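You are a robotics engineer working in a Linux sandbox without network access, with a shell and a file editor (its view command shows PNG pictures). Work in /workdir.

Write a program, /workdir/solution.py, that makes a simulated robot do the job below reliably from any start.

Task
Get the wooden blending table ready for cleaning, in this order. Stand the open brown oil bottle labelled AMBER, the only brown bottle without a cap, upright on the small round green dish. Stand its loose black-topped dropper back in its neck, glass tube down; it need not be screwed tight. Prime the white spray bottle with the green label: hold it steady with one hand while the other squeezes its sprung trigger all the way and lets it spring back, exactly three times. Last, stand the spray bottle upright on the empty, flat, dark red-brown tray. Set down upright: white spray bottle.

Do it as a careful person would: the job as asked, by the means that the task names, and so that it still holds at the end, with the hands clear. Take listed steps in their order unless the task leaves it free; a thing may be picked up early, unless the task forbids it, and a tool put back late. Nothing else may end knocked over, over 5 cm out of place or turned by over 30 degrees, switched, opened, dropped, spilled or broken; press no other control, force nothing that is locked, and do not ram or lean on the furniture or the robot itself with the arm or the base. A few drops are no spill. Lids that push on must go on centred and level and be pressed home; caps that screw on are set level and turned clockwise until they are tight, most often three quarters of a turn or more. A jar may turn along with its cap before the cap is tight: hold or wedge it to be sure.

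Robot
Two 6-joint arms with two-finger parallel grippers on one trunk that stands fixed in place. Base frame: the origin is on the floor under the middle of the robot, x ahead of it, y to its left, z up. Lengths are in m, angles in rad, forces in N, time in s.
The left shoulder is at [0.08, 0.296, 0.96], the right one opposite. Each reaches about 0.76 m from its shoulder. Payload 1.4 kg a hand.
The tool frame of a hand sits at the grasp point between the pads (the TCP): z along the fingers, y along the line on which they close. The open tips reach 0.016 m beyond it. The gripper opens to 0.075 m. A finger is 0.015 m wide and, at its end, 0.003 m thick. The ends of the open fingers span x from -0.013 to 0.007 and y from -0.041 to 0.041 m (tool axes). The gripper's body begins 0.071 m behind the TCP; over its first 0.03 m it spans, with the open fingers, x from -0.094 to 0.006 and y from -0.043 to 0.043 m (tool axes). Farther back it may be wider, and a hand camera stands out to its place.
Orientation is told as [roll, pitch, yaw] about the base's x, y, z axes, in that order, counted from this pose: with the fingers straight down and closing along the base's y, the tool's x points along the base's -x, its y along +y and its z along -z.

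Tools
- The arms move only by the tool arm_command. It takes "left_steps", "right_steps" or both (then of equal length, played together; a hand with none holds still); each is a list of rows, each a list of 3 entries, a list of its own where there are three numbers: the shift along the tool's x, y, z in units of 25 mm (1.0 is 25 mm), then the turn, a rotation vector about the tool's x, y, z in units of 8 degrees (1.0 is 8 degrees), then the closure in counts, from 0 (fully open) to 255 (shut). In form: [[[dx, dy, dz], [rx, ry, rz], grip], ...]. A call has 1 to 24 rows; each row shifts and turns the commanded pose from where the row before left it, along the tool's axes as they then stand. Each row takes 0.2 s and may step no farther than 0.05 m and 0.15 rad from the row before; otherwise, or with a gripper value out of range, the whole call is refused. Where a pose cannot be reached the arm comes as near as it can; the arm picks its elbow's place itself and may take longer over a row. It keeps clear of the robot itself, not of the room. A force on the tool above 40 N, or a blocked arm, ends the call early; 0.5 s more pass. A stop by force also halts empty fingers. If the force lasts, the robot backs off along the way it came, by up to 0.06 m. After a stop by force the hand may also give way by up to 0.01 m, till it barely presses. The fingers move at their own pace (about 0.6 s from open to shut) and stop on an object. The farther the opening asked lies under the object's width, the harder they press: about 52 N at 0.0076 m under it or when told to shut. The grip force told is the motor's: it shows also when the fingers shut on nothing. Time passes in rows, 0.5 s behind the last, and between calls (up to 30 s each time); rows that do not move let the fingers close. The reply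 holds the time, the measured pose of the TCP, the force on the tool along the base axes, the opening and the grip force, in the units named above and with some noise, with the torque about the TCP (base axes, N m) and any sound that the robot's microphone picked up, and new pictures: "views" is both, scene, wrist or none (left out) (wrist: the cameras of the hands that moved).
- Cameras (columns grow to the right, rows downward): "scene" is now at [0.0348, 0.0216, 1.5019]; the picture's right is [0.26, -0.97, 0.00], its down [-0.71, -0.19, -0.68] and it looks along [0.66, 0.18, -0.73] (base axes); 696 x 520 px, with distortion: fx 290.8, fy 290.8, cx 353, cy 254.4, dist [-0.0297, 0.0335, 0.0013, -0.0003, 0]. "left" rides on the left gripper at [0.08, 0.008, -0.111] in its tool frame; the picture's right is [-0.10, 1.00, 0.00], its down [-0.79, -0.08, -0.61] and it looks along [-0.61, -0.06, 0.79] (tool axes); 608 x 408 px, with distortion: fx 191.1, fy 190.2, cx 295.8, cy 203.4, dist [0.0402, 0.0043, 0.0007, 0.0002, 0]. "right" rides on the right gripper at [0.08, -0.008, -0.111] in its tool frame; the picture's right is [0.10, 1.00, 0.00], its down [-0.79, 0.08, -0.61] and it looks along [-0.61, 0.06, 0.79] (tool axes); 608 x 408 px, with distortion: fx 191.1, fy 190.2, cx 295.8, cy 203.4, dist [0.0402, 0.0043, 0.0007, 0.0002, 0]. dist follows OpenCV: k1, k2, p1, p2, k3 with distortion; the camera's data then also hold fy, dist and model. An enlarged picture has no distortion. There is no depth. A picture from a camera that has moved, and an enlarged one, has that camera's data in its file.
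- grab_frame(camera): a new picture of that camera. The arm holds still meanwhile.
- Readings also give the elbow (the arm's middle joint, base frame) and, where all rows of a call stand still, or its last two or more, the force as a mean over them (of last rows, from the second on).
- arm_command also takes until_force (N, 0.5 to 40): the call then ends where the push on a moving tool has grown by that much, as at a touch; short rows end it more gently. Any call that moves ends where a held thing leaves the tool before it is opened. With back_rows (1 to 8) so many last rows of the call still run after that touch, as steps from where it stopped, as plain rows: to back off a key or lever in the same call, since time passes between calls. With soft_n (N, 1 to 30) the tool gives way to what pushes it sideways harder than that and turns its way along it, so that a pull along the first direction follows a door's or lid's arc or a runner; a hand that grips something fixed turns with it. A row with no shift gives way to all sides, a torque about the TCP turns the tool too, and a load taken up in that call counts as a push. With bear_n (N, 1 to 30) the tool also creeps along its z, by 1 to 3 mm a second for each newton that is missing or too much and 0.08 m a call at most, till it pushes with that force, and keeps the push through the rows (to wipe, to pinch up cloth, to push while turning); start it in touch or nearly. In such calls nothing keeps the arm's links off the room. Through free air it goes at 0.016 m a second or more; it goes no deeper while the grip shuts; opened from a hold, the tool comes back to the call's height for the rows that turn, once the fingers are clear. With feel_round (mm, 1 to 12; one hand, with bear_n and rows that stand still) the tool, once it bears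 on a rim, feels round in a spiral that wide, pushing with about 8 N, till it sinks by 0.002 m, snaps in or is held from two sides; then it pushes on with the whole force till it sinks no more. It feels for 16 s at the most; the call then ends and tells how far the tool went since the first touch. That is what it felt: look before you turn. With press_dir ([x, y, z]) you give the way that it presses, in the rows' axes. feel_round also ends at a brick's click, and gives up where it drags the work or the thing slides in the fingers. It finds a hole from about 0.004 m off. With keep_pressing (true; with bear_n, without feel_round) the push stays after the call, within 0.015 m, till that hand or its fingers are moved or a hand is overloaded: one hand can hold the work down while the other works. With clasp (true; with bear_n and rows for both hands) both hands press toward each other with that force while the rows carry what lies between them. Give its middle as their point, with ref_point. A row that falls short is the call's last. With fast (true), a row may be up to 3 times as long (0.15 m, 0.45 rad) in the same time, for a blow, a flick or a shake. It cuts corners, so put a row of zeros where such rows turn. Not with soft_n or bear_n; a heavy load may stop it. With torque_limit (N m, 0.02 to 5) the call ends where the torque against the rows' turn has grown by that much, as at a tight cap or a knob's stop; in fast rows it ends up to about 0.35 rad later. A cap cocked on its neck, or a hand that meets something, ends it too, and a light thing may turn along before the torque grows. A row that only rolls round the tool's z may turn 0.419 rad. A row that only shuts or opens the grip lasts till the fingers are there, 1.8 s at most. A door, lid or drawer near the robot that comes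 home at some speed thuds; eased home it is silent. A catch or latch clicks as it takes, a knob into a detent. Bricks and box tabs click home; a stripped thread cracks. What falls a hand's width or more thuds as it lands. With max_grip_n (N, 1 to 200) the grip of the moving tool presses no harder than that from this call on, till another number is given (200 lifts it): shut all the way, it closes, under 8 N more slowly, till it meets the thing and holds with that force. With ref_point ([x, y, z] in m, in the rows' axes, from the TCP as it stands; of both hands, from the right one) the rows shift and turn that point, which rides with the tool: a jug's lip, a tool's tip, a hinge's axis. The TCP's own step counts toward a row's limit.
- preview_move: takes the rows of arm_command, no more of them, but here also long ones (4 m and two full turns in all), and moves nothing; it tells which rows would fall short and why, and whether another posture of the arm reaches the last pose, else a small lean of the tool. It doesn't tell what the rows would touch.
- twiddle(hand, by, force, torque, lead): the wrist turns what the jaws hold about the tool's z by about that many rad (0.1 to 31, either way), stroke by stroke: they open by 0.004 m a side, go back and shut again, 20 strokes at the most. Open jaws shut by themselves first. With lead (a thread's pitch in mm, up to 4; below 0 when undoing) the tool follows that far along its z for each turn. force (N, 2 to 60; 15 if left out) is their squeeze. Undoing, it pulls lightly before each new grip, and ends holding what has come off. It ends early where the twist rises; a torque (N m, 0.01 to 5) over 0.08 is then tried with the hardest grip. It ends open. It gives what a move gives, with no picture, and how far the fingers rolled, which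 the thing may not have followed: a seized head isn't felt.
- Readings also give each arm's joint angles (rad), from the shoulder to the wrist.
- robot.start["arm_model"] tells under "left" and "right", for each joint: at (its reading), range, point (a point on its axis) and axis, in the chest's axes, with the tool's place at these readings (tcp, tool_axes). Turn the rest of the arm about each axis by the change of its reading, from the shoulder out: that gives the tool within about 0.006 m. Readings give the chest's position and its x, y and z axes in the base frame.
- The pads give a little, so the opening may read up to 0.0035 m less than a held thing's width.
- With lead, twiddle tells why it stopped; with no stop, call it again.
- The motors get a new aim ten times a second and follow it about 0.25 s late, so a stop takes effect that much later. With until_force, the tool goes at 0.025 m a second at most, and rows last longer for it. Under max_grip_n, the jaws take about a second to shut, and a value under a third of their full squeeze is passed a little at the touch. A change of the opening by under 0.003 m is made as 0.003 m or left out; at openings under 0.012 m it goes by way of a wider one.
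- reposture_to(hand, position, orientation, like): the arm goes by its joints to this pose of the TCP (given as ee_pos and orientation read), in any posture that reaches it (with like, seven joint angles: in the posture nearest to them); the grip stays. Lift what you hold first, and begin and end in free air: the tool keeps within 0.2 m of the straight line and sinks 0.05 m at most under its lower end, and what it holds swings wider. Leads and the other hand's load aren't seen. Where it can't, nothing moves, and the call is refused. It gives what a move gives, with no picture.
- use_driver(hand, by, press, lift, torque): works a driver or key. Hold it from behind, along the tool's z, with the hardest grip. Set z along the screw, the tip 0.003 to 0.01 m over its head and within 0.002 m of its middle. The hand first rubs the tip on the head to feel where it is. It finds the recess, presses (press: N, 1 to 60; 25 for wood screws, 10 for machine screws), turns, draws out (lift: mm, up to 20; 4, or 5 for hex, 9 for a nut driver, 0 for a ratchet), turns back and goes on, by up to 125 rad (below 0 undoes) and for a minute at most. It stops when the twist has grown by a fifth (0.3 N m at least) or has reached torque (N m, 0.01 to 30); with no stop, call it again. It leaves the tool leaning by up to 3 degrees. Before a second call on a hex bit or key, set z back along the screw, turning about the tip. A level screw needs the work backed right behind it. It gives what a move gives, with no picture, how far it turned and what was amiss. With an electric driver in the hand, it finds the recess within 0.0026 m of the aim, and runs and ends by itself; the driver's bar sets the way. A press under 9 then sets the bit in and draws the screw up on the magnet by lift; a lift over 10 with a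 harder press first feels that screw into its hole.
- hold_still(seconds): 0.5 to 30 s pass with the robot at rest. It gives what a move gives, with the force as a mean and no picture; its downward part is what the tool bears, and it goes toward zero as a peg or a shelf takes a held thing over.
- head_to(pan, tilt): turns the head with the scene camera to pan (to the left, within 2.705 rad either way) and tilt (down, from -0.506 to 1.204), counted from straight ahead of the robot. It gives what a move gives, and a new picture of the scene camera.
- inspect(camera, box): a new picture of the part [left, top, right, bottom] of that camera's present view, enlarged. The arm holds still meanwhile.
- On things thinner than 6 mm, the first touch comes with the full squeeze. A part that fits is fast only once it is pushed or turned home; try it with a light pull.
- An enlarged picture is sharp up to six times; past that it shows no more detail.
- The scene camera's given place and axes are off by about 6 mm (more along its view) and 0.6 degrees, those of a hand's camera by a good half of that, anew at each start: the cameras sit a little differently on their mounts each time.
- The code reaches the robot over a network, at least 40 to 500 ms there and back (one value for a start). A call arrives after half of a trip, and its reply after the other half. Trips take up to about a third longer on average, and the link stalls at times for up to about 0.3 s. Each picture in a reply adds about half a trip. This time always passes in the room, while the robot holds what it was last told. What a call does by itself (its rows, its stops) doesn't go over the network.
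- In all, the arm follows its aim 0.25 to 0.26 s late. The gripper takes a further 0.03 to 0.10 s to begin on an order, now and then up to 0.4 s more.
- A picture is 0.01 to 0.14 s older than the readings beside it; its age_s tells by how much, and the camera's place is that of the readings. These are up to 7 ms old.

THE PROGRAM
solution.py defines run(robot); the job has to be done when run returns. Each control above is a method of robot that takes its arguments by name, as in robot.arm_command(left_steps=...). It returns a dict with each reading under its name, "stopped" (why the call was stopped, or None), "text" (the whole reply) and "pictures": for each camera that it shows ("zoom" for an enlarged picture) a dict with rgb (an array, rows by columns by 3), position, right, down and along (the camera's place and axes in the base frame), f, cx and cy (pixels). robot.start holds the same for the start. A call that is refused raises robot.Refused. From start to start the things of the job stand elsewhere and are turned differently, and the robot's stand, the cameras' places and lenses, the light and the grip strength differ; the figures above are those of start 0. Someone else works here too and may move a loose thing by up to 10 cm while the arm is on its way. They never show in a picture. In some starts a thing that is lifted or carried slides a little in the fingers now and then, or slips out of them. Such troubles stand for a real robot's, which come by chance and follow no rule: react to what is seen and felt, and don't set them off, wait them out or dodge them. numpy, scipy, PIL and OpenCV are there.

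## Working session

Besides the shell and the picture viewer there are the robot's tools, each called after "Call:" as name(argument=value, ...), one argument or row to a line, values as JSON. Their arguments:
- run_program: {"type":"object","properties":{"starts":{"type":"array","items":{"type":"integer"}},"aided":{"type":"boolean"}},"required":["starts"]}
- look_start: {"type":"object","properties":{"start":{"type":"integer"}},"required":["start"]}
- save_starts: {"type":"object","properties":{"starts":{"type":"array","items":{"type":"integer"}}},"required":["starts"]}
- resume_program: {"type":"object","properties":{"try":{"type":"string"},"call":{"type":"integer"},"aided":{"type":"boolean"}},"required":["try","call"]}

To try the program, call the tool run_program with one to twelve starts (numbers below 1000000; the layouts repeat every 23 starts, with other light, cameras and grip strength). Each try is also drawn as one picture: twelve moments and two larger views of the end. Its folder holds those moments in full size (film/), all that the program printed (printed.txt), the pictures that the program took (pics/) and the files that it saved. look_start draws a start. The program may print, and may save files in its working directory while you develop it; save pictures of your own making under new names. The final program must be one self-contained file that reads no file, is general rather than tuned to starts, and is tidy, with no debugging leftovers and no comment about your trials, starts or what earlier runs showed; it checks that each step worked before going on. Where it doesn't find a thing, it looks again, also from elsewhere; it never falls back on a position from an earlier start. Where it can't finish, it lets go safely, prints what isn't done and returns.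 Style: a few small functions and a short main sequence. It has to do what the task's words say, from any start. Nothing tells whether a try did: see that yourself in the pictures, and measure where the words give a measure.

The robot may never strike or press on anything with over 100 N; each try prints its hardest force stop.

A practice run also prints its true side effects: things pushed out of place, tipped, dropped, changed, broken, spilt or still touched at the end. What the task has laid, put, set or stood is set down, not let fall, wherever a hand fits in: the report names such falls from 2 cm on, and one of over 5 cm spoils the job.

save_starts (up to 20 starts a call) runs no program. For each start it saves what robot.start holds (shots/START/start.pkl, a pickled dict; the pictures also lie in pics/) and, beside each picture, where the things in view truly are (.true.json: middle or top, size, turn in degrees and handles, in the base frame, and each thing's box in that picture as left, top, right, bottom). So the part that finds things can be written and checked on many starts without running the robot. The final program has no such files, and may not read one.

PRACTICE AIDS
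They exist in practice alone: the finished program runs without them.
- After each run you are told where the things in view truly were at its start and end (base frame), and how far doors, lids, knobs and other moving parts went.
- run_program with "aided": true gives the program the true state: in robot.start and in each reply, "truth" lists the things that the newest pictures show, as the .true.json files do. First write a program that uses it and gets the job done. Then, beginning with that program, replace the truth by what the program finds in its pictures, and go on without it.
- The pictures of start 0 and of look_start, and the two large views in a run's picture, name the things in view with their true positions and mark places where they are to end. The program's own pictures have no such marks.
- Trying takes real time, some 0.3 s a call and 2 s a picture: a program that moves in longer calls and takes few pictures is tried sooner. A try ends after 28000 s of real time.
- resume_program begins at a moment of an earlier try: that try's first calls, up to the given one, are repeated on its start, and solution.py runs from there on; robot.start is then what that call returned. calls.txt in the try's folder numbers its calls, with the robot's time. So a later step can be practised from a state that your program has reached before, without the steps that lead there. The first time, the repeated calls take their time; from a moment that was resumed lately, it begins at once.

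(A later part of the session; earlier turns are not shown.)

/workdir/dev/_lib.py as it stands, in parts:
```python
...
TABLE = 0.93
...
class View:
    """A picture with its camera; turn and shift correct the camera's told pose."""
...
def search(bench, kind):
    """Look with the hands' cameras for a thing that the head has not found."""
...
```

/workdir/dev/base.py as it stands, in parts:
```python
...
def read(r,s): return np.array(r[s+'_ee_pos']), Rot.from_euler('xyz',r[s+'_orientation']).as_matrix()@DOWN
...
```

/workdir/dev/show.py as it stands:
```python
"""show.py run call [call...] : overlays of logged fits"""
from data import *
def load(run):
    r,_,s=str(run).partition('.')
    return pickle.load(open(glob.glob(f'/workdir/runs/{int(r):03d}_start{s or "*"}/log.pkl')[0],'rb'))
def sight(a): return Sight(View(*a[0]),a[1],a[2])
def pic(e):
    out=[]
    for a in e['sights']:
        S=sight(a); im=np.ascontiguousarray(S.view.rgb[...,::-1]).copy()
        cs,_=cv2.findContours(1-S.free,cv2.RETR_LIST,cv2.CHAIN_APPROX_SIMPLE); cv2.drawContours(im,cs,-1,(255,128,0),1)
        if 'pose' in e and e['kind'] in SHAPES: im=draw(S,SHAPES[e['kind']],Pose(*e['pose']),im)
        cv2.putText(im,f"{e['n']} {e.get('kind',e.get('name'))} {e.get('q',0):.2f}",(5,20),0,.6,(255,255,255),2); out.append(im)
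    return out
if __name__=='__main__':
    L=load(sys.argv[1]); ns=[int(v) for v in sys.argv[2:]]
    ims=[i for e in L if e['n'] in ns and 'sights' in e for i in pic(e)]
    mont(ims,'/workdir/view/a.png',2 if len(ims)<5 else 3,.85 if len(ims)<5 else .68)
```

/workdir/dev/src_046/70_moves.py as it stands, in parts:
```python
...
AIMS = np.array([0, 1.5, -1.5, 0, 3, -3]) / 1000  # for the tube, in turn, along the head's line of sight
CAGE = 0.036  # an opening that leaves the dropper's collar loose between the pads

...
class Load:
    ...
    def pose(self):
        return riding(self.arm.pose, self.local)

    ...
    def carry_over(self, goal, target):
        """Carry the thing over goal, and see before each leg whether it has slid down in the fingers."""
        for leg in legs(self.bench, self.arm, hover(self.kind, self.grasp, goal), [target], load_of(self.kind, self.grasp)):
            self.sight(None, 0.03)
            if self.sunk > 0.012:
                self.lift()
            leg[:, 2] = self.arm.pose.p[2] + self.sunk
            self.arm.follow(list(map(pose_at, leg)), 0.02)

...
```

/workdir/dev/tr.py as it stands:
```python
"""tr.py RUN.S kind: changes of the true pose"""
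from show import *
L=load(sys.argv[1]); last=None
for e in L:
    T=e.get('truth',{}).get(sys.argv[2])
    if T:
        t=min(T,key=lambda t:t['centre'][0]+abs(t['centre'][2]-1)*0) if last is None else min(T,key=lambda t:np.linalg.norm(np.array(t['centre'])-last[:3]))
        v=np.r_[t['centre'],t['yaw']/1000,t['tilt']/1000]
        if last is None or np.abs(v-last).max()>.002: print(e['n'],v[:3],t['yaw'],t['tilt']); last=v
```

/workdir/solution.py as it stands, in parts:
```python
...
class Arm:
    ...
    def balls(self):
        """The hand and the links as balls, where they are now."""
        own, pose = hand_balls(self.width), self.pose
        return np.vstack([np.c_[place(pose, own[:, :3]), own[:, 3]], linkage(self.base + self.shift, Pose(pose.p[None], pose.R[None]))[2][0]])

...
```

```bash
cd /workdir/dev; sed -n 1,60p ../runs/046_start5022/log.txt | cut -c1-200; python tr.py 46.5022 bottle;  python tr.py 46.5022 spray; cat hook.py
```

```text
#0 t0 MOUNT left [ 1.8 -1.1  3.5]
#0 t0 MOUNT right [-0.5 -0.8  0.3]
#4 t9   locate spray q0.65 -guess [ 6.4 -2.7 -0. ] -true [-7.6  4.3 -0. ] lean 0.0/0 yaw -12/-12
#5 t9   locate dropper q0.79 -guess [5. 2. 0.] -true [-5.  2.  0.] lean 0.0/0
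#6 t9   locate bottle q0.68 -guess [-6.2 -3.4  0. ] -true [ 87.8 688.6  -0.5] lean 0.0/0
#7 t9   locate bottle q0.78 -guess [-2.7 -1.3  0. ] -true [-4.7  2.7 -0.5] lean 0.0/0
#8 t9   locate dish q0.96 -guess [1.2 3.6 0.1] -true [-5.8  2.6  0.1] lean 0.0/0
#9 t9   locate tray q0.87 -guess [-1.   1.6  0. ] -true [-6.   4.6  0. ] lean 0.0/0 yaw 113/-67
#9 t9 SURVEY unseen [] gone [] fallen [] edge 0.38 clutter 27
#10 t9   fit spray q0.75 -guess [ 0.6 -0.1 -0.7] -true [-7.   4.2 -0.7] lean 0.0/0 yaw -12/-12
#11 t9   fit dropper q0.88 -guess [-3.  -1.2  2.8] -true [-8.1  0.8  2.8] lean 0.0/0
#12 t9   fit bottle q0.85 -guess [-5.8  0.5  4.5] -true [-10.5   3.2   4. ] lean 0.0/0
#13 t9   fit dish q1.00 -guess [-4.8 -0.4  6.1] -true [-10.6   2.1   6.1] lean 0.0/0
#14 t9   fit tray q0.94 -guess [-0.5  0.2  0.6] -true [-6.5  4.9  0.6] lean 0.0/0 yaw 113/-67
#14 t9 GAUGE [ 2.7  0.1 -2.8]
#16 t14   locate spray q0.64 -guess [-1.3  2.2 -0.2] -true [-8.9  6.6 -0.2] lean 0.0/0 yaw -12/-12
#17 t14   locate dropper q0.75 -guess [-1.7  0.5 -0. ] -true [-6.7  2.5  0. ] lean 0.0/0
#18 t14   locate bottle q0.78 -guess [-2.3  2.5  0. ] -true [-7.   5.1 -0.5] lean 0.0/0
#19 t14   locate dish q0.99 -guess [-0.6  1.4  0. ] -true [-6.4  4.   0.1] lean 0.0/0
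#20 t14   locate tray q0.76 -guess [ 0.2  3.8 -0.1] -true [-5.9  8.4 -0.1] lean 0.0/0 yaw 113/-67
#20 t14 SURVEY unseen [] gone [] fallen [] edge 0.38 clutter 28
#20 t14 PLAN bottle -> dish left z0.056 p20 h330->330 [ 0.687 -0.043] [0.497 0.053]
#24 t24   locate bottle q0.64 -guess [-0.2 -0.1  0. ] -true [-7.2  5.  -0.5] lean 0.0/0
#26 t24   locate bottle q0.60 -guess [15.6  4.5  0.4] -true [ 8.6  9.6 -0.1] lean 0.0/0
#26 t24 HAND left shift [-15.6  -4.5  -0.4] turn [-1.7 -0.9 -3. ]
#33 t32   locate bottle q0.48 -guess [ 0.7 -1.2  0.3] -true [-6.2  4.  -0.2] lean 0.0/0
#36 t37 shut left 0.0448 17.6 shift [-16.3  -3.3  -0.7] turn [-1.6 -0.7 -2.5]
#45 t44   fit bottle q0.55 -guess [-1.5  1.1  1.5] -true [-7.5  5.6  0.7] lean 1.8/2
#51 t49   fit bottle q0.59 -guess [-1.4  1.2  1.1] -true [-6.3  5.7  1.4] lean 2.2/2
#54 t51   fit bottle q0.61 -guess [-1.5  1.1  0.8] -true [-7.6  5.6 -0.8] lean 1.0/1
#59 t55   fit bottle q0.63 -guess [-1.   0.9  1.9] -true [-7.1  4.1  0.3] lean 2.0/2
#61 t57   locate dish q0.99 -guess [-23.1  10.   -0. ] -true [-5.5  4.   0.1] lean 0.0/0
#61 t57 SETBACK the dish has been moved
#67 t63   locate dish q0.99 -guess [-24.2   8.5  -0. ] -true [-6.6  2.5  0.1] lean 0.0/0
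#67 t63 SURVEY unseen [] gone ['bottle'] fallen [] edge 0.38 clutter 28
#69 t63   fit bottle q0.61 -guess [-1.4  1.1  1.7] -true [-7.3  3.2 -1.9] lean 1.0/2
#71 t65   locate dish q0.99 -guess [ 0. -0. -0.] -true [-6.5  2.5  0.1] lean 0.0/0
#73 t65   locate dish q0.95 -guess [-0.1  0.6 -2.9] -true [-6.6  3.1 -2.8] lean 0.0/0
#73 t65 HAND left shift [-16.2  -3.9   2.2] turn [-1.5 -0.9 -2.9]
#74 t65   fit bottle q0.61 -guess [-1.7  1.4  1.4] -true [-8.4  3.4  1. ] lean 0.7/1
#74 t65 REL est [ 0.2  0.8 64.9] err [-1.8  0.8  0.9]
#80 t69   locate dish q0.93 -guess [0.5 0.1 0.2] -true [-6.1  2.6  0.3] lean 0.0/0
#81 t69   fit bottle q0.65 -guess [-1.4  1.   2. ] -true [-8.2  3.4  0.4] lean 0.3/1
#81 t69 REL est [-0.7 -0.1 63.3] err [-1.7  0.9  0.3]
#81 t69 lower from [-0.4 -0.  17.8]
#84 t73 lowered to [ 2.8 -2.1  0.8]
#90 t82   locate spray q0.64 -guess [ 1.  -0.3 -0.2] -true [-8.   6.2 -0.4] lean 0.0/0 yaw -12/-12
#91 t82   locate dropper q0.75 -guess [ 0.8 -0.1 -0. ] -true [-6.   2.4  0. ] lean 0.0/0
#92 t82   locate bottle q0.64 -guess [ 7.  -2.6  0. ] -true [-4.6  3.9 -0.4] lean 0.0/0
#92 t82   fit bottle q0.68 -guess [ 6.5 -2.5  0.6] -true [-5.1  3.9  0.2] lean 0.2/0
#93 t82   locate dish q0.99 -guess [1.5 1.3 0. ] -true [-5.   3.8  0.1] lean 0.0/0
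#94 t82   locate tray q0.79 -guess [ 0.8 -0.5 -0.1] -true [-5.1  7.8 -0.2] lean 0.0/0 yaw 113/-67
#94 t82 SURVEY unseen [] gone [] fallen [] edge 0.38 clutter 27
#94 t82 PLAN dropper -> bottle left z0.076 p30 h10->-40 [0.564 0.202] [0.479 0.059]
#99 t89   locate dropper q0.78 -guess [-2.7  2.8 -3.2] -true [-8.7  5.2 -3.2] lean 0.0/0
#99 t89 HAND left shift [-13.5  -6.1   2.5] turn [-1.3 -1.6 -3.5]
#104 t94   locate dropper q0.71 -guess [0.1 0.9 1.5] -true [-5.8  3.3  1.5] lean 0.0/0
#110 t102 shut left 0.0265 18.2 shift [-13.7  -7.1   1. ] turn [-1.1 -1.6 -3.4]
#115 t107   fit dropper q0.84 -guess [ 0.1  0.2 -0.4] -true [-6.9  2.5 -1.3] lean 1.6/2
#118 t109   fit dropper q0.95 -guess [0.1 0.7 0.2] -true [-5.5  0.7 -0.2] lean 0.6/1
4 [ 0.694 -0.048  0.977] -124.0 0
45 [ 0.682 -0.048  0.98 ] -125.0 2
51 [ 0.681 -0.049  1.008] -125.0 2
54 [ 0.619 -0.015  0.99 ] -125.0 1
59 [0.557 0.02  1.014] -125.0 2
61 [0.503 0.05  1.009] -125.0 1
67 [0.502 0.05  1.007] -125.0 2
71 [0.481 0.059 0.999] -125.0 1
90 [0.484 0.055 0.981] -125.0 0
158 [0.486 0.052 0.981] -128.0 0
4 [ 0.482 -0.095  1.065] 168.0 0
195 [ 0.485 -0.097  1.105] 168.0 1
198 [ 0.473 -0.094  1.107] 153.0 5
201 [ 0.469 -0.086  1.106] 136.0 6
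208 [ 0.457 -0.093  1.086] 135.0 0
218 [ 0.456 -0.093  1.065] 135.0 0
304 [ 0.459 -0.092  1.106] 135.0 1
307 [ 0.484 -0.152  1.111] 129.0 1
310 [ 0.501 -0.22   1.117] 123.0 1
313 [ 0.503 -0.286  1.111] 118.0 1
315 [ 0.498 -0.349  1.105] 110.0 4
324 [ 0.498 -0.352  1.086] 112.0 2
329 [ 0.499 -0.349  1.072] 113.0 1
335 [ 0.496 -0.347  1.071] 111.0 0


# ================= DEV HOOK
import pickle, time as _time
np.set_printoptions(precision=3, suppress=True, linewidth=170)
LOG = []; TRUTH = {}; _KEY = {'dropper bottle':'bottle','card dish':'dish','dropper cap':'dropper','trigger bottle of glass cleaner':'spray','card tray':'tray'}
_HALF = dict(bottle=.0465, dish=.005, dropper=.055, spray=.135, tray=.006)
class Spy:
    def __init__(s, robot): s.robot = robot; s.start = robot.start; s.Refused = robot.Refused; s.n = 0; s.t = 0; s.note(robot.start)
    def note(s, r):
        s.t = r.get('time_s', s.t)
        if r.get('pictures'):
            new = {}
            for t in r.get('truth', []) or []:
                k = 'trigger' if t['name'] == 'spray bottle trigger' else _KEY.get(t['name'])
                if k: new.setdefault(k, []).append(t)
            TRUTH.update(new)
            for P in r['pictures'].values(): P['call'] = s.n
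    def __getattr__(s, name):
        def call(**k):
            r = getattr(s.robot, name)(**k); s.n += 1; s.note(r)
            if name == 'arm_command':
                side = 'left' if 'left_steps' in k else 'right'
                LOG.append(dict(what='cmd', n=s.n, side=side, rows=k.get(side+'_steps'), r={a:b for a,b in r.items() if a not in ('pictures','truth')}))
                pass
            if r.get('stopped') or r.get('heard'): say('TEXT', r.get('heard'), r.get('stopped'))
            return r
        return call
_HALF.update({'fallen bottle': 0, 'fallen dropper': 0})
_MID = {'fallen bottle': [-.0095, 0, .0224], 'fallen dropper': [-.019, 0, .008]}
def true_of(k, p):
    k = k.split()[-1]
    return min(TRUTH.get(k) or [dict(centre=[np.nan]*3, yaw=0, tilt=0)], key=lambda t: np.linalg.norm(np.array(t['centre'])-p))
def off(k, pose):
    t = true_of(k, pose.p)
    return f"-true {((place(pose, np.array(_MID.get(k, _HALF[k]*UP)))-t['centre'])*1000).round(1)} lean {lean(pose)/DEG:.1f}/{t['tilt']}" + (f" yaw {yaw_of(pose)/DEG:.0f}/{t['yaw']%360-180:.0f}" if k in YAWS else '')
OUT = open('log.txt', 'w')
def say(*a): print(f'#{SPY.n} t{SPY.t:.0f}', *a, flush=True, file=OUT)
_vinit = View.__init__
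def _v(self, picture, turn=np.eye(3), shift=np.zeros(3)):
    _vinit(self, picture, turn, shift); self.args = (picture, turn, shift)
View.__init__ = _v
_sinit = Sight.__init__
def _s(self, view, wood, covers=()):
    _sinit(self, view, wood, covers); self.args = (view.args, wood, list(covers))
Sight.__init__ = _s
def _plain(p): return None if p is None else (p.p, p.R)
_locate = locate; _fit = fit; _DEPTH = [0]
def _kind(shape): return next((k for k, v in SHAPES.items() if v is shape), '?')
def locate(sight, kind, guess, reach, **k):
    _DEPTH[0] += 1; pose, q = _locate(sight, kind, guess, reach, **k); _DEPTH[0] -= 1
    LOG.append(dict(what='locate', n=SPY.n, sights=[sight.args], kind=kind, guess=_plain(guess), reach=reach, k=k, pose=_plain(pose), q=q, truth=dict(TRUTH)))
    say(f'  locate {kind} q{q:.2f} -guess', ((pose.p-guess.p)*1000).round(1), off(kind, pose))
    return pose, q
def fit(sight, shape, guess, spread, start=None, rounds=1, pivot=None):
    pose, q = _fit(sight, shape, guess, spread, start, rounds, pivot)
    if not _DEPTH[0]:
        kind = _kind(shape)
        LOG.append(dict(what='fit', n=SPY.n, sights=[sight.args], kind=kind, guess=_plain(guess), spread=spread, start=_plain(start), pose=_plain(pose), q=q, truth=dict(TRUTH)))
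        say(f'  fit {kind} q{q:.2f} -guess', ((pose.p-guess.p)*1000).round(1), off(kind, pose))
    return pose, q
_lower = Load.lower
def _l(self, goal):
    say('lower from', ((self.pose.p-goal.p)*1000).round(1))
    was = self.local
    try: _lower(self, goal)
    finally: say('lowered to', ((riding(self.arm.pose, was).p-goal.p)*1000).round(1))
Load.lower = _l
_jaws = Arm.jaws
def _j(self, opening, force=30):
    heard = _jaws(self, opening, force)
    if force == PINCHES[0].force or getattr(self, 'pinched', 0):
        self.pinched = force == PINCHES[0].force
        if 'truth' in self.robot.start:
            self.robot.grab_frame(camera=self.side); t = true_of('spray', self.pose.p)
            say('PINCH', self.width, TRUTH.get('trigger', [{}])[0].get('now'), t['centre'], t['tilt'], t['yaw'])
    if opening == 0: say('shut', self.side, self.width, self.reply[self.side+'_gripper_force'], 'shift', (self.shift*1000).round(1), 'turn', (rotvec(self.turn)/DEG).round(1))
    return heard
Arm.jaws = _j
_tube = tube_line
def tube_line(sight, back, pose, reach):
    r = _tube(sight, back, pose, reach); d = ((r[1]-sight.view.pixels(place(pose, r[0])))*r[2]).sum(1)
    LOG.append(dict(what='tube', n=SPY.n, side=sight.args, back=back.args, pose=_plain(pose), line=r))
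    say('  tube px', d[[0,-1]].round(1), 'sure', r[3].mean().round(2)); return r
_sight = Load.sight
def _ls(self, target, reach):
    _sight(self, target, reach)
    if target:
        a, b = true_of(self.kind, self.pose.p), true_of(target, self.pose.p)
        est = place(self.pose, _HALF[self.kind]*UP) - self.bench.things[target].p - _HALF[target]*UP
        say('REL est', (est*1000).round(1), 'err', ((est-np.array(a['centre'])+b['centre'])*1000).round(1))
Load.sight = _ls
_carry = carry
def carry(bench, plan, target=None):
    if plan: say('PLAN', plan.kind, '->', target, plan.arm.side, f'z{plan.grasp.height} p{plan.grasp.pitch/DEG:.0f} h{(yaw_of(bench.things[plan.kind])+plan.grasp.heading)/DEG:.0f}->{(yaw_of(plan.goal)+plan.grasp.heading)/DEG:.0f}', bench.things[plan.kind].p[:2], plan.goal.p[:2])
    _carry(bench, plan, target)
_ln = lay_nearer
def lay_nearer(bench, plan):
    say('PLAN lay', plan.kind, plan.arm.side, f'p{plan.grasp.pitch/DEG:.0f} h{(yaw_of(plan.source)+plan.grasp.heading)/DEG:.0f}->{(yaw_of(plan.goal)+plan.grasp.heading)/DEG:.0f}', plan.source.p[:2], plan.goal.p[:2]); _ln(bench, plan)
_su = stand_up
def stand_up(bench, plan, kind, target):
    say('PLAN up', plan.kind, plan.arm.side, f'h{yaw_of(plan.source)/DEG:.0f}->{yaw_of(plan.goal)/DEG:.0f}', plan.source.p[:2]); _su(bench, plan, kind, target)
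_survey = Bench.survey
def _sv(self, *a):
    _survey(self, *a); say('SURVEY', 'unseen', [k for k in THINGS if k not in self.seen], 'gone', [k for k in THINGS if k not in self.things], 'fallen', [k for k in FALLEN.values() if k in self.things], 'edge', round(self.edge, 3), 'clutter', len(self.clutter))
    LOG.append(dict(what='state', n=SPY.n, things={k: _plain(p) for k, p in self.things.items()}, clutter=self.clutter, edge=self.edge, truth=dict(TRUTH)))
Bench.survey = _sv
_cd = collar_down
def collar_down(bench, arm):
    r = _cd(bench, arm); p = bench.things['bottle'].p; a, b = true_of('dropper', p), true_of('bottle', p)
    say('COLLAR', r, 'true', ((np.array(a['centre']) - b['centre']) * 1000).round(), a['tilt'], b['tilt']); return r
_si = sight_in
def sight_in(bench, arm, kind, reach):
    _si(bench, arm, kind, reach)
    if reach > .02: say('HAND', arm.side, 'shift', (arm.shift*1000).round(1), 'turn', (rotvec(arm.turn)/DEG).round(1))
_fm = Camera.find_mount
def _m(self, view):
    _DEPTH[0] += 1; _fm(self, view); _DEPTH[0] -= 1; say('MOUNT', self.name, (self.offset*1000).round(1))
Camera.find_mount = _m
_init = Setback.__init__
def _sb(self, *a):
    _init(self, *a); say('SETBACK', *a)
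Setback.__init__ = _sb
_run = run
def run(robot):
    global SPY
    SPY = Spy(robot)
    try: _run(SPY)
    except Exception:
        import traceback; print(traceback.format_exc()[-900:])
    finally:
        pickle.dump(LOG, open('log.pkl', 'wb'))
TURNS = 12
_gauge = Bench.gauge
def _g(self):
    _gauge(self); say('GAUGE', (self.scene.offset*1000).round(1))
Bench.gauge = _g
_lm = Load.move
def _lmv(self, goal, **k):
    _lm(self, goal, **k)
    if self.kind == 'dropper' and k.get('step') == 0.008: say('  TIP', ((self.pose.p-goal.p)*1000).round(1), round((goal.p[2]-TABLE-.024)*1000))
Load.move = _lmv
```

```bash
cd /workdir/dev; cat show.py | head -40; cat > chk1.py <<'E'
from show import *
L=load('46.5022')
for e in L:
    if e['what']=='fit' and e['kind']=='bottle' and 44<e['n']<62:
        v=View(*e['sights'][0][0]); print(e['n'],'camera at',v.position.round(4),'dish',e['truth']['dish'][0]['centre'])
E
python chk1.py
```

```text
"""show.py run call [call...] : overlays of logged fits"""
from data import *
def load(run):
    r,_,s=str(run).partition('.')
    return pickle.load(open(glob.glob(f'/workdir/runs/{int(r):03d}_start{s or "*"}/log.pkl')[0],'rb'))
def sight(a): return Sight(View(*a[0]),a[1],a[2])
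def pic(e):
    out=[]
    for a in e['sights']:
        S=sight(a); im=np.ascontiguousarray(S.view.rgb[...,::-1]).copy()
        cs,_=cv2.findContours(1-S.free,cv2.RETR_LIST,cv2.CHAIN_APPROX_SIMPLE); cv2.drawContours(im,cs,-1,(255,128,0),1)
        if 'pose' in e and e['kind'] in SHAPES: im=draw(S,SHAPES[e['kind']],Pose(*e['pose']),im)
        cv2.putText(im,f"{e['n']} {e.get('kind',e.get('name'))} {e.get('q',0):.2f}",(5,20),0,.6,(255,255,255),2); out.append(im)
    return out
if __name__=='__main__':
    L=load(sys.argv[1]); ns=[int(v) for v in sys.argv[2:]]
    ims=[i for e in L if e['n'] in ns and 'sights' in e for i in pic(e)]
    mont(ims,'/workdir/view/a.png',2 if len(ims)<5 else 3,.85 if len(ims)<5 else .68)
45 camera at [0.564 0.028 0.944] dish [0.503, 0.049, 0.935]
51 camera at [0.564 0.028 0.972] dish [0.503, 0.049, 0.935]
54 camera at [0.5   0.063 0.958] dish [0.479, 0.059, 0.935]
59 camera at [0.44  0.096 0.978] dish [0.479, 0.059, 0.935]
```

```bash
cd /workdir/dev; cat > chk2.py <<'E'
from show import *
import glob,re
rows=[]
for d in sorted(glob.glob('../runs/04[46]_start*'))+sorted(glob.glob('../runs/038_start*')):
    m=re.search(r'(\d+)_start(\d+)',d); tag=f'{int(m[1])}.{m[2]}'
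    try: L=load(tag)
    except Exception as ex: print(tag,ex); continue
    lows=[]
    for e in L:
        if e['what']=='fit' and e['kind']=='bottle' and e['sights'][0][0][0]['position'][2]<1.2:
            v=View(*e['sights'][0][0]); dish=np.array(e['truth']['dish'][0]['centre'])
            lows.append((round((v.position[2]-TABLE)*1000),round(np.linalg.norm((v.position-dish)[:2])*1000)))
    ds=np.array([e['truth']['dish'][0]['centre'] for e in L if e.get('truth',{}).get('dish')])
    print(tag,'lowest cam (height, distance to dish)',min(lows) if lows else None,'dish moved',round(np.linalg.norm(ds-ds[0],axis=1).max()*1000))
E
python chk2.py
```

```text
44.5000 lowest cam (height, distance to dish) (66, 132) dish moved 0
44.5001 lowest cam (height, distance to dish) (74, 131) dish moved 0
44.5002 lowest cam (height, distance to dish) (67, 127) dish moved 0
44.5003 lowest cam (height, distance to dish) (30, 131) dish moved 33
44.5004 lowest cam (height, distance to dish) (76, 142) dish moved 0
44.5005 lowest cam (height, distance to dish) (51, 133) dish moved 0
44.5006 lowest cam (height, distance to dish) (74, 134) dish moved 0
44.5007 lowest cam (height, distance to dish) (61, 32) dish moved 1
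44.5008 lowest cam (height, distance to dish) (59, 139) dish moved 0
44.5009 lowest cam (height, distance to dish) (65, 122) dish moved 0
44.5010 lowest cam (height, distance to dish) (52, 78) dish moved 0
44.5011 lowest cam (height, distance to dish) (52, 136) dish moved 0
46.5012 lowest cam (height, distance to dish) (38, 118) dish moved 0
46.5013 lowest cam (height, distance to dish) (50, 76) dish moved 0
46.5014 lowest cam (height, distance to dish) (47, 100) dish moved 0
46.5015 lowest cam (height, distance to dish) (80, 131) dish moved 0
46.5016 lowest cam (height, distance to dish) (74, 133) dish moved 0
46.5017 lowest cam (height, distance to dish) (77, 125) dish moved 0
46.5018 lowest cam (height, distance to dish) (60, 18) dish moved 1
46.5019 lowest cam (height, distance to dish) (66, 93) dish moved 0
46.5020 lowest cam (height, distance to dish) (75, 137) dish moved 0
46.5021 lowest cam (height, distance to dish) (74, 58) dish moved 0
46.5022 lowest cam (height, distance to dish) (14, 64) dish moved 26
46.5026 lowest cam (height, distance to dish) (36, 84) dish moved 0
38.105134 lowest cam (height, distance to dish) (80, 124) dish moved 0
38.187268 lowest cam (height, distance to dish) (74, 137) dish moved 0
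38.23000 lowest cam (height, distance to dish) (37, 105) dish moved 0
38.269402 lowest cam (height, distance to dish) (74, 129) dish moved 0
38.351536 lowest cam (height, distance to dish) (68, 19) dish moved 0
38.433670 lowest cam (height, distance to dish) (62, 99) dish moved 0
38.515804 lowest cam (height, distance to dish) (72, 133) dish moved 0
38.597938 lowest cam (height, distance to dish) (61, 128) dish moved 0
38.680072 lowest cam (height, distance to dish) (44, 129) dish moved 0
38.762206 lowest cam (height, distance to dish) (53, 124) dish moved 0
38.844340 lowest cam (height, distance to dish) (75, 127) dish moved 1
38.926474 lowest cam (height, distance to dish) (77, 124) dish moved 0
```

```bash
cd /workdir && cat dev/ed.py && python - <<'E'
import sys; sys.path.insert(0,'dev')
f='src/70_moves.py'; s=open(f).read()
a="""            leg[:, 2] = self.arm.pose.p[2] + self.sunk
"""
b="""            lowest = (self.arm.balls[:, 2] - self.arm.balls[:, 3]).min()
            leg[:, 2] = self.arm.pose.p[2] + max(self.sunk, TABLE + HEADROOM - lowest)
"""
assert s.count(a)==1; s=s.replace(a,b)
a="""CAGE = 0.036"""
b="""HEADROOM = 0.042  # under a carrying hand, so that its camera clears the dish even where the arm sags
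CAGE = 0.036"""
assert s.count(a)==1; s=s.replace(a,b)
open(f,'w').write(s)
E
dev/build.sh
python - <<'E'
import ast,re,collections
s=open('/workdir/solution.py').read(); t=ast.parse(s)
words=collections.Counter(re.findall(r'[A-Za-z_]\w*',s))
defs=set()
for n in ast.walk(t):
    if isinstance(n,(ast.FunctionDef,ast.ClassDef)): defs.add(n.name)
    elif isinstance(n,ast.Name) and isinstance(n.ctx,ast.Store): defs.add(n.id)
    elif isinstance(n,ast.Attribute) and isinstance(n.ctx,ast.Store): defs.add(n.attr)
    elif isinstance(n,ast.arg): defs.add(n.arg)
print('used once:',[d for d in defs if words[d]<2])
for n in ast.walk(t):
    if isinstance(n,ast.FunctionDef):
        loads={m.id for m in ast.walk(n) if isinstance(m,ast.Name) and isinstance(m.ctx,ast.Load)}
        stores={m.id for m in ast.walk(n) if isinstance(m,ast.Name) and isinstance(m.ctx,ast.Store)}|{a.arg for a in n.args.args}
        u=stores-loads-{'_','self'}
        if u: print(n.name,u)
print('longest functions',sorted([(n.end_lineno-n.lineno+1,n.name) for n in ast.walk(t) if isinstance(n,ast.FunctionDef)])[-6:])
print('longest line',max(map(len,s.splitlines())))
for k in ('dark','black','green','teal','pale','glaze','white','steel','tray','dim','oil','label'): print(k,s.count(f'"{k}"'),end='; ')
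E
grep -nE "open\(|pickle|truth|trial|\bstart [0-9]|run [0-9]|debug|TODO" solution.py; grep -n "#" solution.py | grep -v -- "-----" | cut -c1-170
```

```text
def sub(f,*pairs):
    f='/workdir/'+f; s=open(f).read()
    for a,b in zip(pairs[::2],pairs[1::2]):
        assert a in s,(f,a); s=s.replace(a,b)
    open(f,'w').write(s)
def cut(f,a,b,new):
    f='/workdir/'+f; s=open(f).read(); i=s.index(a); j=s.index(b,i) if b else len(s); open(f,'w').write(s[:i]+new+s[j:])
1587 solution.py
used once: ['run']
longest functions [(22, 'deliver'), (22, 'sight_by_hand'), (23, 'bring'), (23, 'find'), (23, 'fit'), (27, 'outline')]
longest line 142
dark 12; black 7; green 3; teal 8; pale 7; glaze 2; white 7; steel 2; tray 19; dim 4; oil 7; label 3; 185:# Convex parts as point clouds; the origin is the middle of the foot, x along the nozzle.
226:# On its side a thing has its top toward x, and its origin under the place where it is taken.
399:# Colour, whether it is wanted, and points (toward the camera, across, up) where that is tested.
468:# A stance is a pose of the TCP: x, y, z, heading, pitch. The jaws are level, but fingers
469:# that point well down also slant away from the robot, which lets the arm reach farther.
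472:PIVOT = np.array([0, 0, 0.22])  # from where a hand's unread tilt begins to its TCP
570:        if astray or self.reply["stopped"]:  # the command was cut short
590:            if "out of reach" in self.reply["text"]:  # the command has stayed behind with the tool
620:# An obstacle is an upright rounded block: x, y, yaw, half length, half width, rounding, bottom, top.
622:BLOCKS = {  # ahead of the middle, half length, half width, rounding, bottom, top
631:LOADS = {  # the carried thing as balls
639:# height on the thing, distance short of its axis, pitch, heading from the thing's x, jaw opening, width when
640:# held, force, stand-off behind and above, how much the planner dislikes it, and offset along the thing's x.
656:RIGHTING = {  # a grasp on the fallen thing, and the same once the thing is upright
661:HOLDS = [BODY[0]._replace(short=0.015), BODY[1]._replace(short=0.024, cost=0.2)]  # the second keeps clear of the trigger
765:    if kind == "dropper":  # the head and the hand have to see the tube from different sides
808:SEAT = {"dish": 0.004, "bottle": 0.020, "tray": 0.004}  # from a target's foot up to the foot of what it bears
811:FOUND = dict.fromkeys(SHAPES, 0.5) | {"bottle": 0.42, "dish": 0.6, "tray": 0.55}  # the least quality of a fit
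991:SLID = {"bottle": 0.028, "dropper": 0.021}  # how far a thing has slid when the pads close on its neck or bulb
992:AIMS = np.array([0, 1.5, -1.5, 0, 3, -3]) / 1000  # for the tube, in turn, along the head's line of sight
993:HEADROOM = 0.042  # under a carrying hand, so that its camera clears the dish even where the arm sags
994:CAGE = 0.036  # an opening that leaves the dropper's collar loose between the pads
1059:    if kind == "spray":  # line up once more just before the tips pass the trigger
1195:        if self.kind != "spray":  # too light to bend the arm
1321:    onward = np.clip(onward, -1 if kind == "bottle" else None, 0)[:, None]  # the bottle can be stood down on the way
1363:LUCK = np.random.default_rng(0)  # varies the side from which the dropper is tried again
```

```bash
cd /workdir && sed -i 's/if self.kind != "spray":  # too light to bend the arm/if self.kind != "spray":  # the other things are too light to bend the arm/' src/70_moves.py && dev/build.sh dev/hook.py
```

```text
1729 solution.py
```

Call:
run_program(
  starts=[5022,5003,5026,5012],
  aided=true,
)

```text
start 5022: the program ran to its end; ended at 324 s after 340 calls; force stops 0; side effects: none; picture: runs/047_start5022/film.png
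truly, at the start (base frame, m): dropper bottle middle [0.694, -0.048, 0.977], turned -124.0 degrees; card dish middle [0.503, 0.049, 0.935], turned 104.0 degrees; dropper cap middle [0.57, 0.2, 0.985], turned -90.0 degrees; trigger bottle of glass cleaner middle [0.482, -0.095, 1.065], turned 168.0 degrees; card tray middle [0.497, -0.347, 0.936], turned 113.0 degrees; dropper bottle middle [0.677, 0.401, 0.977], turned -126.0 degrees; dropper cap middle [0.677, 0.401, 1.004], turned -126.0 degrees; dropper bottle middle [0.681, 0.455, 0.977], turned 167.0 degrees; dropper bottle middle [0.718, 0.259, 0.977], turned 72.0 degrees; dropper cap middle [0.681, 0.455, 1.004], turned 167.0 degrees; dropper bottle middle [0.718, 0.206, 0.977], turned -133.0 degrees; dropper cap middle [0.718, 0.259, 1.004], turned 72.0 degrees; dropper bottle middle [0.712, 0.157, 0.977], turned -43.0 degrees; dropper cap middle [0.718, 0.206, 1.004], turned -133.0 degrees
truly, at the end (base frame, m): dropper bottle middle [0.508, 0.045, 0.981], turned -124.0 degrees; card dish middle [0.503, 0.049, 0.935], turned 104.0 degrees; dropper cap middle [0.508, 0.045, 1.01], turned -140.0 degrees; trigger bottle of glass cleaner middle [0.492, -0.345, 1.071], turned 110.0 degrees; spray bottle trigger middle [0.504, -0.379, 1.161], turned to -0.0 degrees (shut 0.0, open 20.0); card tray middle [0.497, -0.347, 0.936], turned 113.0 degrees
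truly, parts that move: spray bottle trigger turns from 0 (shut) to 20 (open) degrees: -0 at the start, -0 to 20 on the way, -0 at the end
Done.

start 5003: the program ran to its end; ended at 240 s after 267 calls; force stops 0; side effects: none; picture: runs/047_start5003/film.png
truly, at the start (base frame, m): dropper bottle middle [0.707, 0.025, 0.977], turned 87.0 degrees; card dish middle [0.426, 0.075, 0.935], turned 79.0 degrees; dropper cap middle [0.57, 0.2, 0.985], turned -90.0 degrees; trigger bottle of glass cleaner middle [0.483, -0.069, 1.065], turned -105.0 degrees; spray bottle trigger middle [0.492, -0.033, 1.155], turned to -0.0 degrees (shut 0.0, open 20.0); card tray middle [0.529, -0.234, 0.936], turned -84.0 degrees; dropper bottle middle [0.677, 0.401, 0.977], turned -126.0 degrees; dropper cap middle [0.677, 0.401, 1.004], turned -126.0 degrees; dropper bottle middle [0.681, 0.455, 0.977], turned 167.0 degrees; dropper bottle middle [0.718, 0.259, 0.977], turned 72.0 degrees; dropper cap middle [0.681, 0.455, 1.004], turned 167.0 degrees; dropper bottle middle [0.718, 0.206, 0.977], turned -133.0 degrees; dropper cap middle [0.718, 0.259, 1.004], turned 72.0 degrees; dropper bottle middle [0.712, 0.157, 0.977], turned -43.0 degrees; dropper cap middle [0.718, 0.206, 1.004], turned -133.0 degrees; blotter stand middle [0.74, -0.35, 0.95], turned -90.0 degrees
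truly, at the end (base frame, m): dropper bottle middle [0.429, 0.065, 0.981], turned 77.0 degrees; card dish middle [0.426, 0.075, 0.935], turned 79.0 degrees; dropper cap middle [0.429, 0.065, 1.01], turned -173.0 degrees; trigger bottle of glass cleaner middle [0.53, -0.231, 1.071], turned -85.0 degrees; spray bottle trigger middle [0.527, -0.195, 1.161], turned to -0.0 degrees (shut 0.0, open 20.0); card tray middle [0.529, -0.234, 0.936], turned -84.0 degrees
truly, parts that move: spray bottle trigger turns from 0 (shut) to 20 (open) degrees: -0 at the start, -0 to 20 on the way, -0 at the end
Done.

start 5026: the program ran to its end; ended at 267 s after 276 calls; force stops 0; side effects: none; picture: runs/047_start5026/film.png
truly, at the start (base frame, m): dropper bottle middle [0.707, 0.025, 0.977], turned 87.0 degrees; card dish middle [0.426, 0.075, 0.935], turned 79.0 degrees; dropper cap middle [0.57, 0.2, 0.985], turned -90.0 degrees; trigger bottle of glass cleaner middle [0.483, -0.069, 1.065], turned -105.0 degrees; spray bottle trigger middle [0.492, -0.033, 1.155], turned to -0.0 degrees (shut 0.0, open 20.0); card tray middle [0.529, -0.234, 0.936], turned -84.0 degrees; dropper bottle middle [0.677, 0.401, 0.977], turned -126.0 degrees; dropper cap middle [0.677, 0.401, 1.004], turned -126.0 degrees; dropper bottle middle [0.681, 0.455, 0.977], turned 167.0 degrees; dropper bottle middle [0.718, 0.259, 0.977], turned 72.0 degrees; dropper cap middle [0.681, 0.455, 1.004], turned 167.0 degrees; dropper bottle middle [0.718, 0.206, 0.977], turned -133.0 degrees; dropper cap middle [0.718, 0.259, 1.004], turned 72.0 degrees; dropper bottle middle [0.712, 0.157, 0.977], turned -43.0 degrees; dropper cap middle [0.718, 0.206, 1.004],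 turned -133.0 degrees; blotter stand middle [0.74, -0.35, 0.95], turned -90.0 degrees
truly, at the end (base frame, m): dropper bottle middle [0.431, 0.07, 0.981], turned 78.0 degrees; card dish middle [0.426, 0.075, 0.935], turned 79.0 degrees; dropper cap middle [0.431, 0.07, 1.01], turned -140.0 degrees; trigger bottle of glass cleaner middle [0.525, -0.234, 1.071], turned -84.0 degrees; spray bottle trigger middle [0.521, -0.198, 1.161], turned to -0.0 degrees (shut 0.0, open 20.0); card tray middle [0.529, -0.234, 0.936], turned -84.0 degrees
truly, parts that move: spray bottle trigger turns from 0 (shut) to 20 (open) degrees: -0 at the start, -0 to 20 on the way, -0 at the end
Done.

start 5012: the program ran to its end; ended at 443 s after 369 calls; force stops 0; side effects: none; picture: runs/047_start5012/film.png
truly, at the start (base frame, m): dropper bottle middle [0.706, 0.112, 0.977], turned 135.0 degrees; card dish middle [0.394, 0.253, 0.935], turned -67.0 degrees; dropper cap middle [0.52, 0.35, 0.985], turned -90.0 degrees; trigger bottle of glass cleaner middle [0.548, 0.181, 1.065], turned 160.0 degrees; spray bottle trigger middle [0.583, 0.168, 1.155], turned to -0.0 degrees (shut 0.0, open 20.0); card tray middle [0.558, -0.221, 0.936], turned -111.0 degrees; dropper cap middle [0.662, 0.307, 1.004], turned -43.0 degrees; dropper bottle middle [0.662, 0.307, 0.977], turned -43.0 degrees; dropper cap middle [0.668, 0.356, 1.004], turned -133.0 degrees; dropper bottle middle [0.668, 0.356, 0.977], turned -133.0 degrees; dropper cap middle [0.668, 0.409, 1.004], turned 72.0 degrees; dropper bottle middle [0.668, 0.409, 0.977], turned 72.0 degrees; dropper cap middle [0.627, 0.551, 1.004], turned -126.0 degrees; dropper bottle middle [0.627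, 0.551, 0.977], turned -126.0 degrees; dropper cap middle [0.723, 0.448, 1.004], turned 142.0 degrees; dropper bottle middle [0.723, 0.448, 0.977], turned 142.0 degrees
truly, at the end (base frame, m): dropper bottle middle [0.407, 0.246, 0.981], turned 153.0 degrees; card dish middle [0.396, 0.253, 0.935], turned -67.0 degrees; dropper cap middle [0.407, 0.246, 1.01], turned -116.0 degrees; trigger bottle of glass cleaner middle [0.54, -0.223, 1.071], turned 67.0 degrees; spray bottle trigger middle [0.526, -0.256, 1.161], turned to -0.0 degrees (shut 0.0, open 20.0); card tray middle [0.558, -0.221, 0.936], turned -111.0 degrees
truly, parts that move: spray bottle trigger turns from 0 (shut) to 20 (open) degrees: -0 at the start, -0 to 20 on the way, -0 at the end; balance power switch turns from -10 (shut) to 10 (open) degrees: -10 at the start, -10 to -10 on the way, -10 at the end
the left hand has lost its hold
Done.
```

```bash
cd /workdir; grep -nE "PLAN|SETBACK|lower|shut" runs/047_start5012/log.txt | cut -c1-150; echo; sed -n '/PLAN spray -> tray/,$p' runs/047_start5012/log.txt | cut -c1-150; cd dev; python tr.py 47.5012 spray | tail -12; python tr.py 47.5012 bottle | tail -5
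```

```text
21:#19 t16 PLAN spray -> None left z0.187 p0 h-20->-60 [0.551 0.178] [ 0.415 -0.18 ]
26:#35 t40 shut left 0.0314 42.9 shift [ 7.9 -5.9 -3.1] turn [-0.3  1.8  0.5]
28:#46 t53 SETBACK the left hand has lost its hold
35:#56 t64 PLAN spray -> None left z0.187 p0 h-6->-60 [0.562 0.173] [ 0.415 -0.21 ]
40:#73 t90 shut left 0.0311 43.2 shift [13.5 -5.8 -1.4] turn [-0.6  1.7  1.5]
65:#113 t131 lower from [-1.8  2.2 11.8]
66:#116 t140 lowered to [-1.8  3.8 -7.7]
73:#127 t152 PLAN bottle -> dish left z0.056 p25 h340->350 [0.709 0.108] [0.402 0.246]
78:#139 t175 shut left 0.0423 16.2 shift [ 8.5 -5.4 -1.5] turn [-0.6  2.3  0.8]
92:#168 t204 lower from [-2.2  1.7 18.5]
93:#171 t210 lowered to [ 5.3 -1.   3.6]
101:#182 t221 PLAN dropper -> bottle left z0.076 p45 h10->-10 [0.525 0.339] [0.416 0.242]
106:#198 t244 shut left 0.0266 16.2 shift [  9.9 -11.9  -0.4] turn [-0.5  1.6  0.9]
144:#265 t318 shut left 0.0566 43.0 shift [ 9.3  5.  -4.6] turn [-0.5  2.  -0. ]
151:#284 t338 shut right 0.0521 53.3 shift [ 8.8 -0.8 -0.5] turn [-1.7  0.1 -0.3]
155:#288 t342 shut right 0.0521 53.2 shift [ 8.8 -0.8 -0.5] turn [-1.7  0.1 -0.3]
159:#292 t346 shut right 0.0521 54.1 shift [ 8.8 -0.8 -0.5] turn [-1.7  0.1 -0.3]
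168:#308 t368 PLAN spray -> tray right z0.187 p0 h14->-21 [ 0.408 -0.203] [ 0.566 -0.217]
173:#321 t387 shut right 0.0333 41.7 shift [12.9  2.   2.4] turn [-1.6 -0.4 -0.1]
196:#353 t419 lower from [ 1.2 -0.5 16.7]
197:#357 t428 lowered to [-1.7 -2.4 -2.2]

#308 t368 PLAN spray -> tray right z0.187 p0 h14->-21 [ 0.408 -0.203] [ 0.566 -0.217]
#311 t376   locate spray q0.71 -guess [ 0.6 -0.2 -0.4] -true [ 8.6  7.3 -2.1] lean 0.1/0 yaw -76/-76
#313 t376   locate spray q0.53 -guess [-3.4 -2.5 -1.8] -true [ 4.6  5.  -3.4] lean 0.1/0 yaw -76/-76
#313 t376 HAND right shift [12.2  1.8  1.2] turn [-1.5 -0.3 -0.3]
#316 t378   locate spray q0.50 -guess [-0.7 -0.2 -1.2] -true [ 7.4  7.3 -2.9] lean 0.1/0 yaw -76/-76
#321 t387 shut right 0.0333 41.7 shift [12.9  2.   2.4] turn [-1.6 -0.4 -0.1]
#333 t399   locate spray q0.42 -guess [-5.9  1.2 -0. ] -true [ 0.3  8.2 -1.6] lean 0.7/2 yaw -75/-76
#333 t399   fit spray q0.74 -guess [15.5 -3.2 -5.3] -true [14.1  3.3 -7. ] lean 2.6/2 yaw -75/-76
#333 t399   fit spray q0.74 -guess [ 3.3 -2.4 -1. ] -true [10.   5.8 -3.4] lean 3.6/2 yaw -74/-76
#336 t402   locate spray q0.66 -guess [-4.9  1.4 -0. ] -true [ 5.7  8.2 -1.5] lean 8.2/6 yaw -85/-88
#336 t402   fit spray q0.78 -guess [ 0.1  0.2 -7.6] -true [15.1  3.6 -8.4] lean 5.9/6 yaw -86/-88
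#336 t402   fit spray q0.77 -guess [ 3.7 -2.4 -0.7] -true [ 9.9  6.3 -4.5] lean 7.2/6 yaw -86/-88
#339 t406   locate spray q0.66 -guess [ 0.9 -1.1 -0. ] -true [10.2  6.3 -5.4] lean 7.5/6 yaw -99/-102
#339 t406   fit spray q0.83 -guess [ 3.6 -0.3 -1.1] -true [12.6  5.8 -6.4] lean 7.2/6 yaw -99/-102
#339 t406   fit spray q0.83 -guess [ 1.7 -1.1 -0.2] -true [10.   7.1 -4.7] lean 7.8/6 yaw -98/-102
#341 t409   locate tray q0.71 -guess [ 1.3 -0.5 -0. ] -true [ 9.   3.7 -0.1] lean 0.0/0 yaw 69/69
#343 t409   locate spray q0.60 -guess [-0.9  0.5  0. ] -true [10.4  6.3 -4.2] lean 7.0/5 yaw -109/-113
#343 t409   fit spray q0.83 -guess [0.2 1.6 1.4] -true [10.1  7.2 -3. ] lean 7.4/5 yaw -109/-113
#343 t409   fit spray q0.82 -guess [-0.7  0.6  0. ] -true [11.9  6.4 -4.1] lean 7.1/5 yaw -109/-113
#343 t409 REL est [  6.2  -2.8 178. ] err [ 4.2  2.2 -4. ]
#348 t415   locate spray q0.66 -guess [ 0.4  0.1 -0. ] -true [12.1  6.9 -3.3] lean 0.5/3 yaw -111/-114
#348 t415   fit spray q0.91 -guess [-6.5  1.   4.5] -true [5.9 9.2 1.2] lean 0.5/3 yaw -115/-114
#348 t415   fit spray q0.92 -guess [-2.9  2.   0.5] -true [10.7  7.  -2.1] lean 1.4/3 yaw -115/-114
#348 t415 REL est [ -2.    0.8 151.9] err [ 3.   2.8 -2.1]
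#353 t419   locate spray q0.63 -guess [-0.1  0.  -0. ] -true [ 9.9  7.9 -2.9] lean 0.1/1 yaw -110/-110
#353 t419   fit spray q0.84 -guess [-1.1 -0.1  2. ] -true [ 6.5  9.4 -0.8] lean 1.1/1 yaw -109/-110
#353 t419   fit spray q0.85 -guess [-2.3  1.6  0.4] -true [10.2  7.7 -3.4] lean 0.3/1 yaw -109/-110
#353 t419 REL est [  0.5  -0.5 149.7] err [ 2.5  3.5 -3.3]
#353 t419 lower from [ 1.2 -0.5 16.7]
#357 t428 lowered to [-1.7 -2.4 -2.2]
#359 t428   locate spray q0.59 -guess [-6.4  2.3 -0. ] -true [ 6.6  9.8 -0.4] lean 0.8/5 yaw -104/-113
#359 t428   fit spray q0.73 -guess [-7.9  2.4 -0.2] -true [ 6.7  9.6 -0.6] lean 0.4/5 yaw -106/-113
#365 t440   locate spray q0.64 -guess [-16.4  -0.8  -0.2] -true [ 9.3  5.4 -2.3] lean 0.0/0 yaw -115/-113
#365 t440   fit spray q0.79 -guess [-10.9  -3.8  -2.8] -true [13.2  3.3 -4.9] lean 0.8/0 yaw -113/-113
#366 t440   locate dropper q0.47 -guess [ 0.6 -1.7 -0. ] -true [11.2 -5.5 -1. ] lean 0.0/0
#367 t440   locate bottle q0.43 -guess [ 0.7 -1.7  0. ] -true [11.9 -4.9 -0.5] lean 0.0/0
#367 t440   fit bottle q0.44 -guess [ 0.1 -1.9  0.3] -true [11.8 -4.9 -0.1] lean 0.7/0
#368 t440   locate dish q0.99 -guess [ 0.7 -1.8 -0. ] -true [11.8 -6.3 -0.1] lean 0.0/0
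#369 t440   locate tray q0.57 -guess [ 1.5 -1.9 -0.1] -true [ 9.2  2.3 -0.1] lean 0.0/0 yaw 69/69
#369 t440 SURVEY unseen [] gone [] fallen [] edge 0.345 clutter 22
103 [ 0.449 -0.161  1.113] 119.0 4
106 [ 0.405 -0.214  1.11 ] 111.0 4
113 [ 0.403 -0.214  1.08 ] 104.0 3
123 [ 0.399 -0.211  1.065] 104.0 0
333 [ 0.404 -0.208  1.105] 104.0 2
336 [ 0.459 -0.215  1.109] 92.0 6
339 [ 0.517 -0.222  1.12 ] 78.0 6
341 [ 0.56  -0.226  1.118] 67.0 5
348 [ 0.553 -0.223  1.09 ] 66.0 3
353 [ 0.556 -0.225  1.089] 70.0 1
359 [ 0.552 -0.226  1.072] 67.0 5
365 [ 0.54  -0.223  1.071] 67.0 0
143 [0.706 0.11  1.003] 135.0 0
146 [0.78  0.137 0.977] 162.0 0
152 [0.766 0.199 0.994] -145.0 0
178 [0.408 0.25  0.981] 147.0 0
238 [0.407 0.246 0.981] 153.0 0
```

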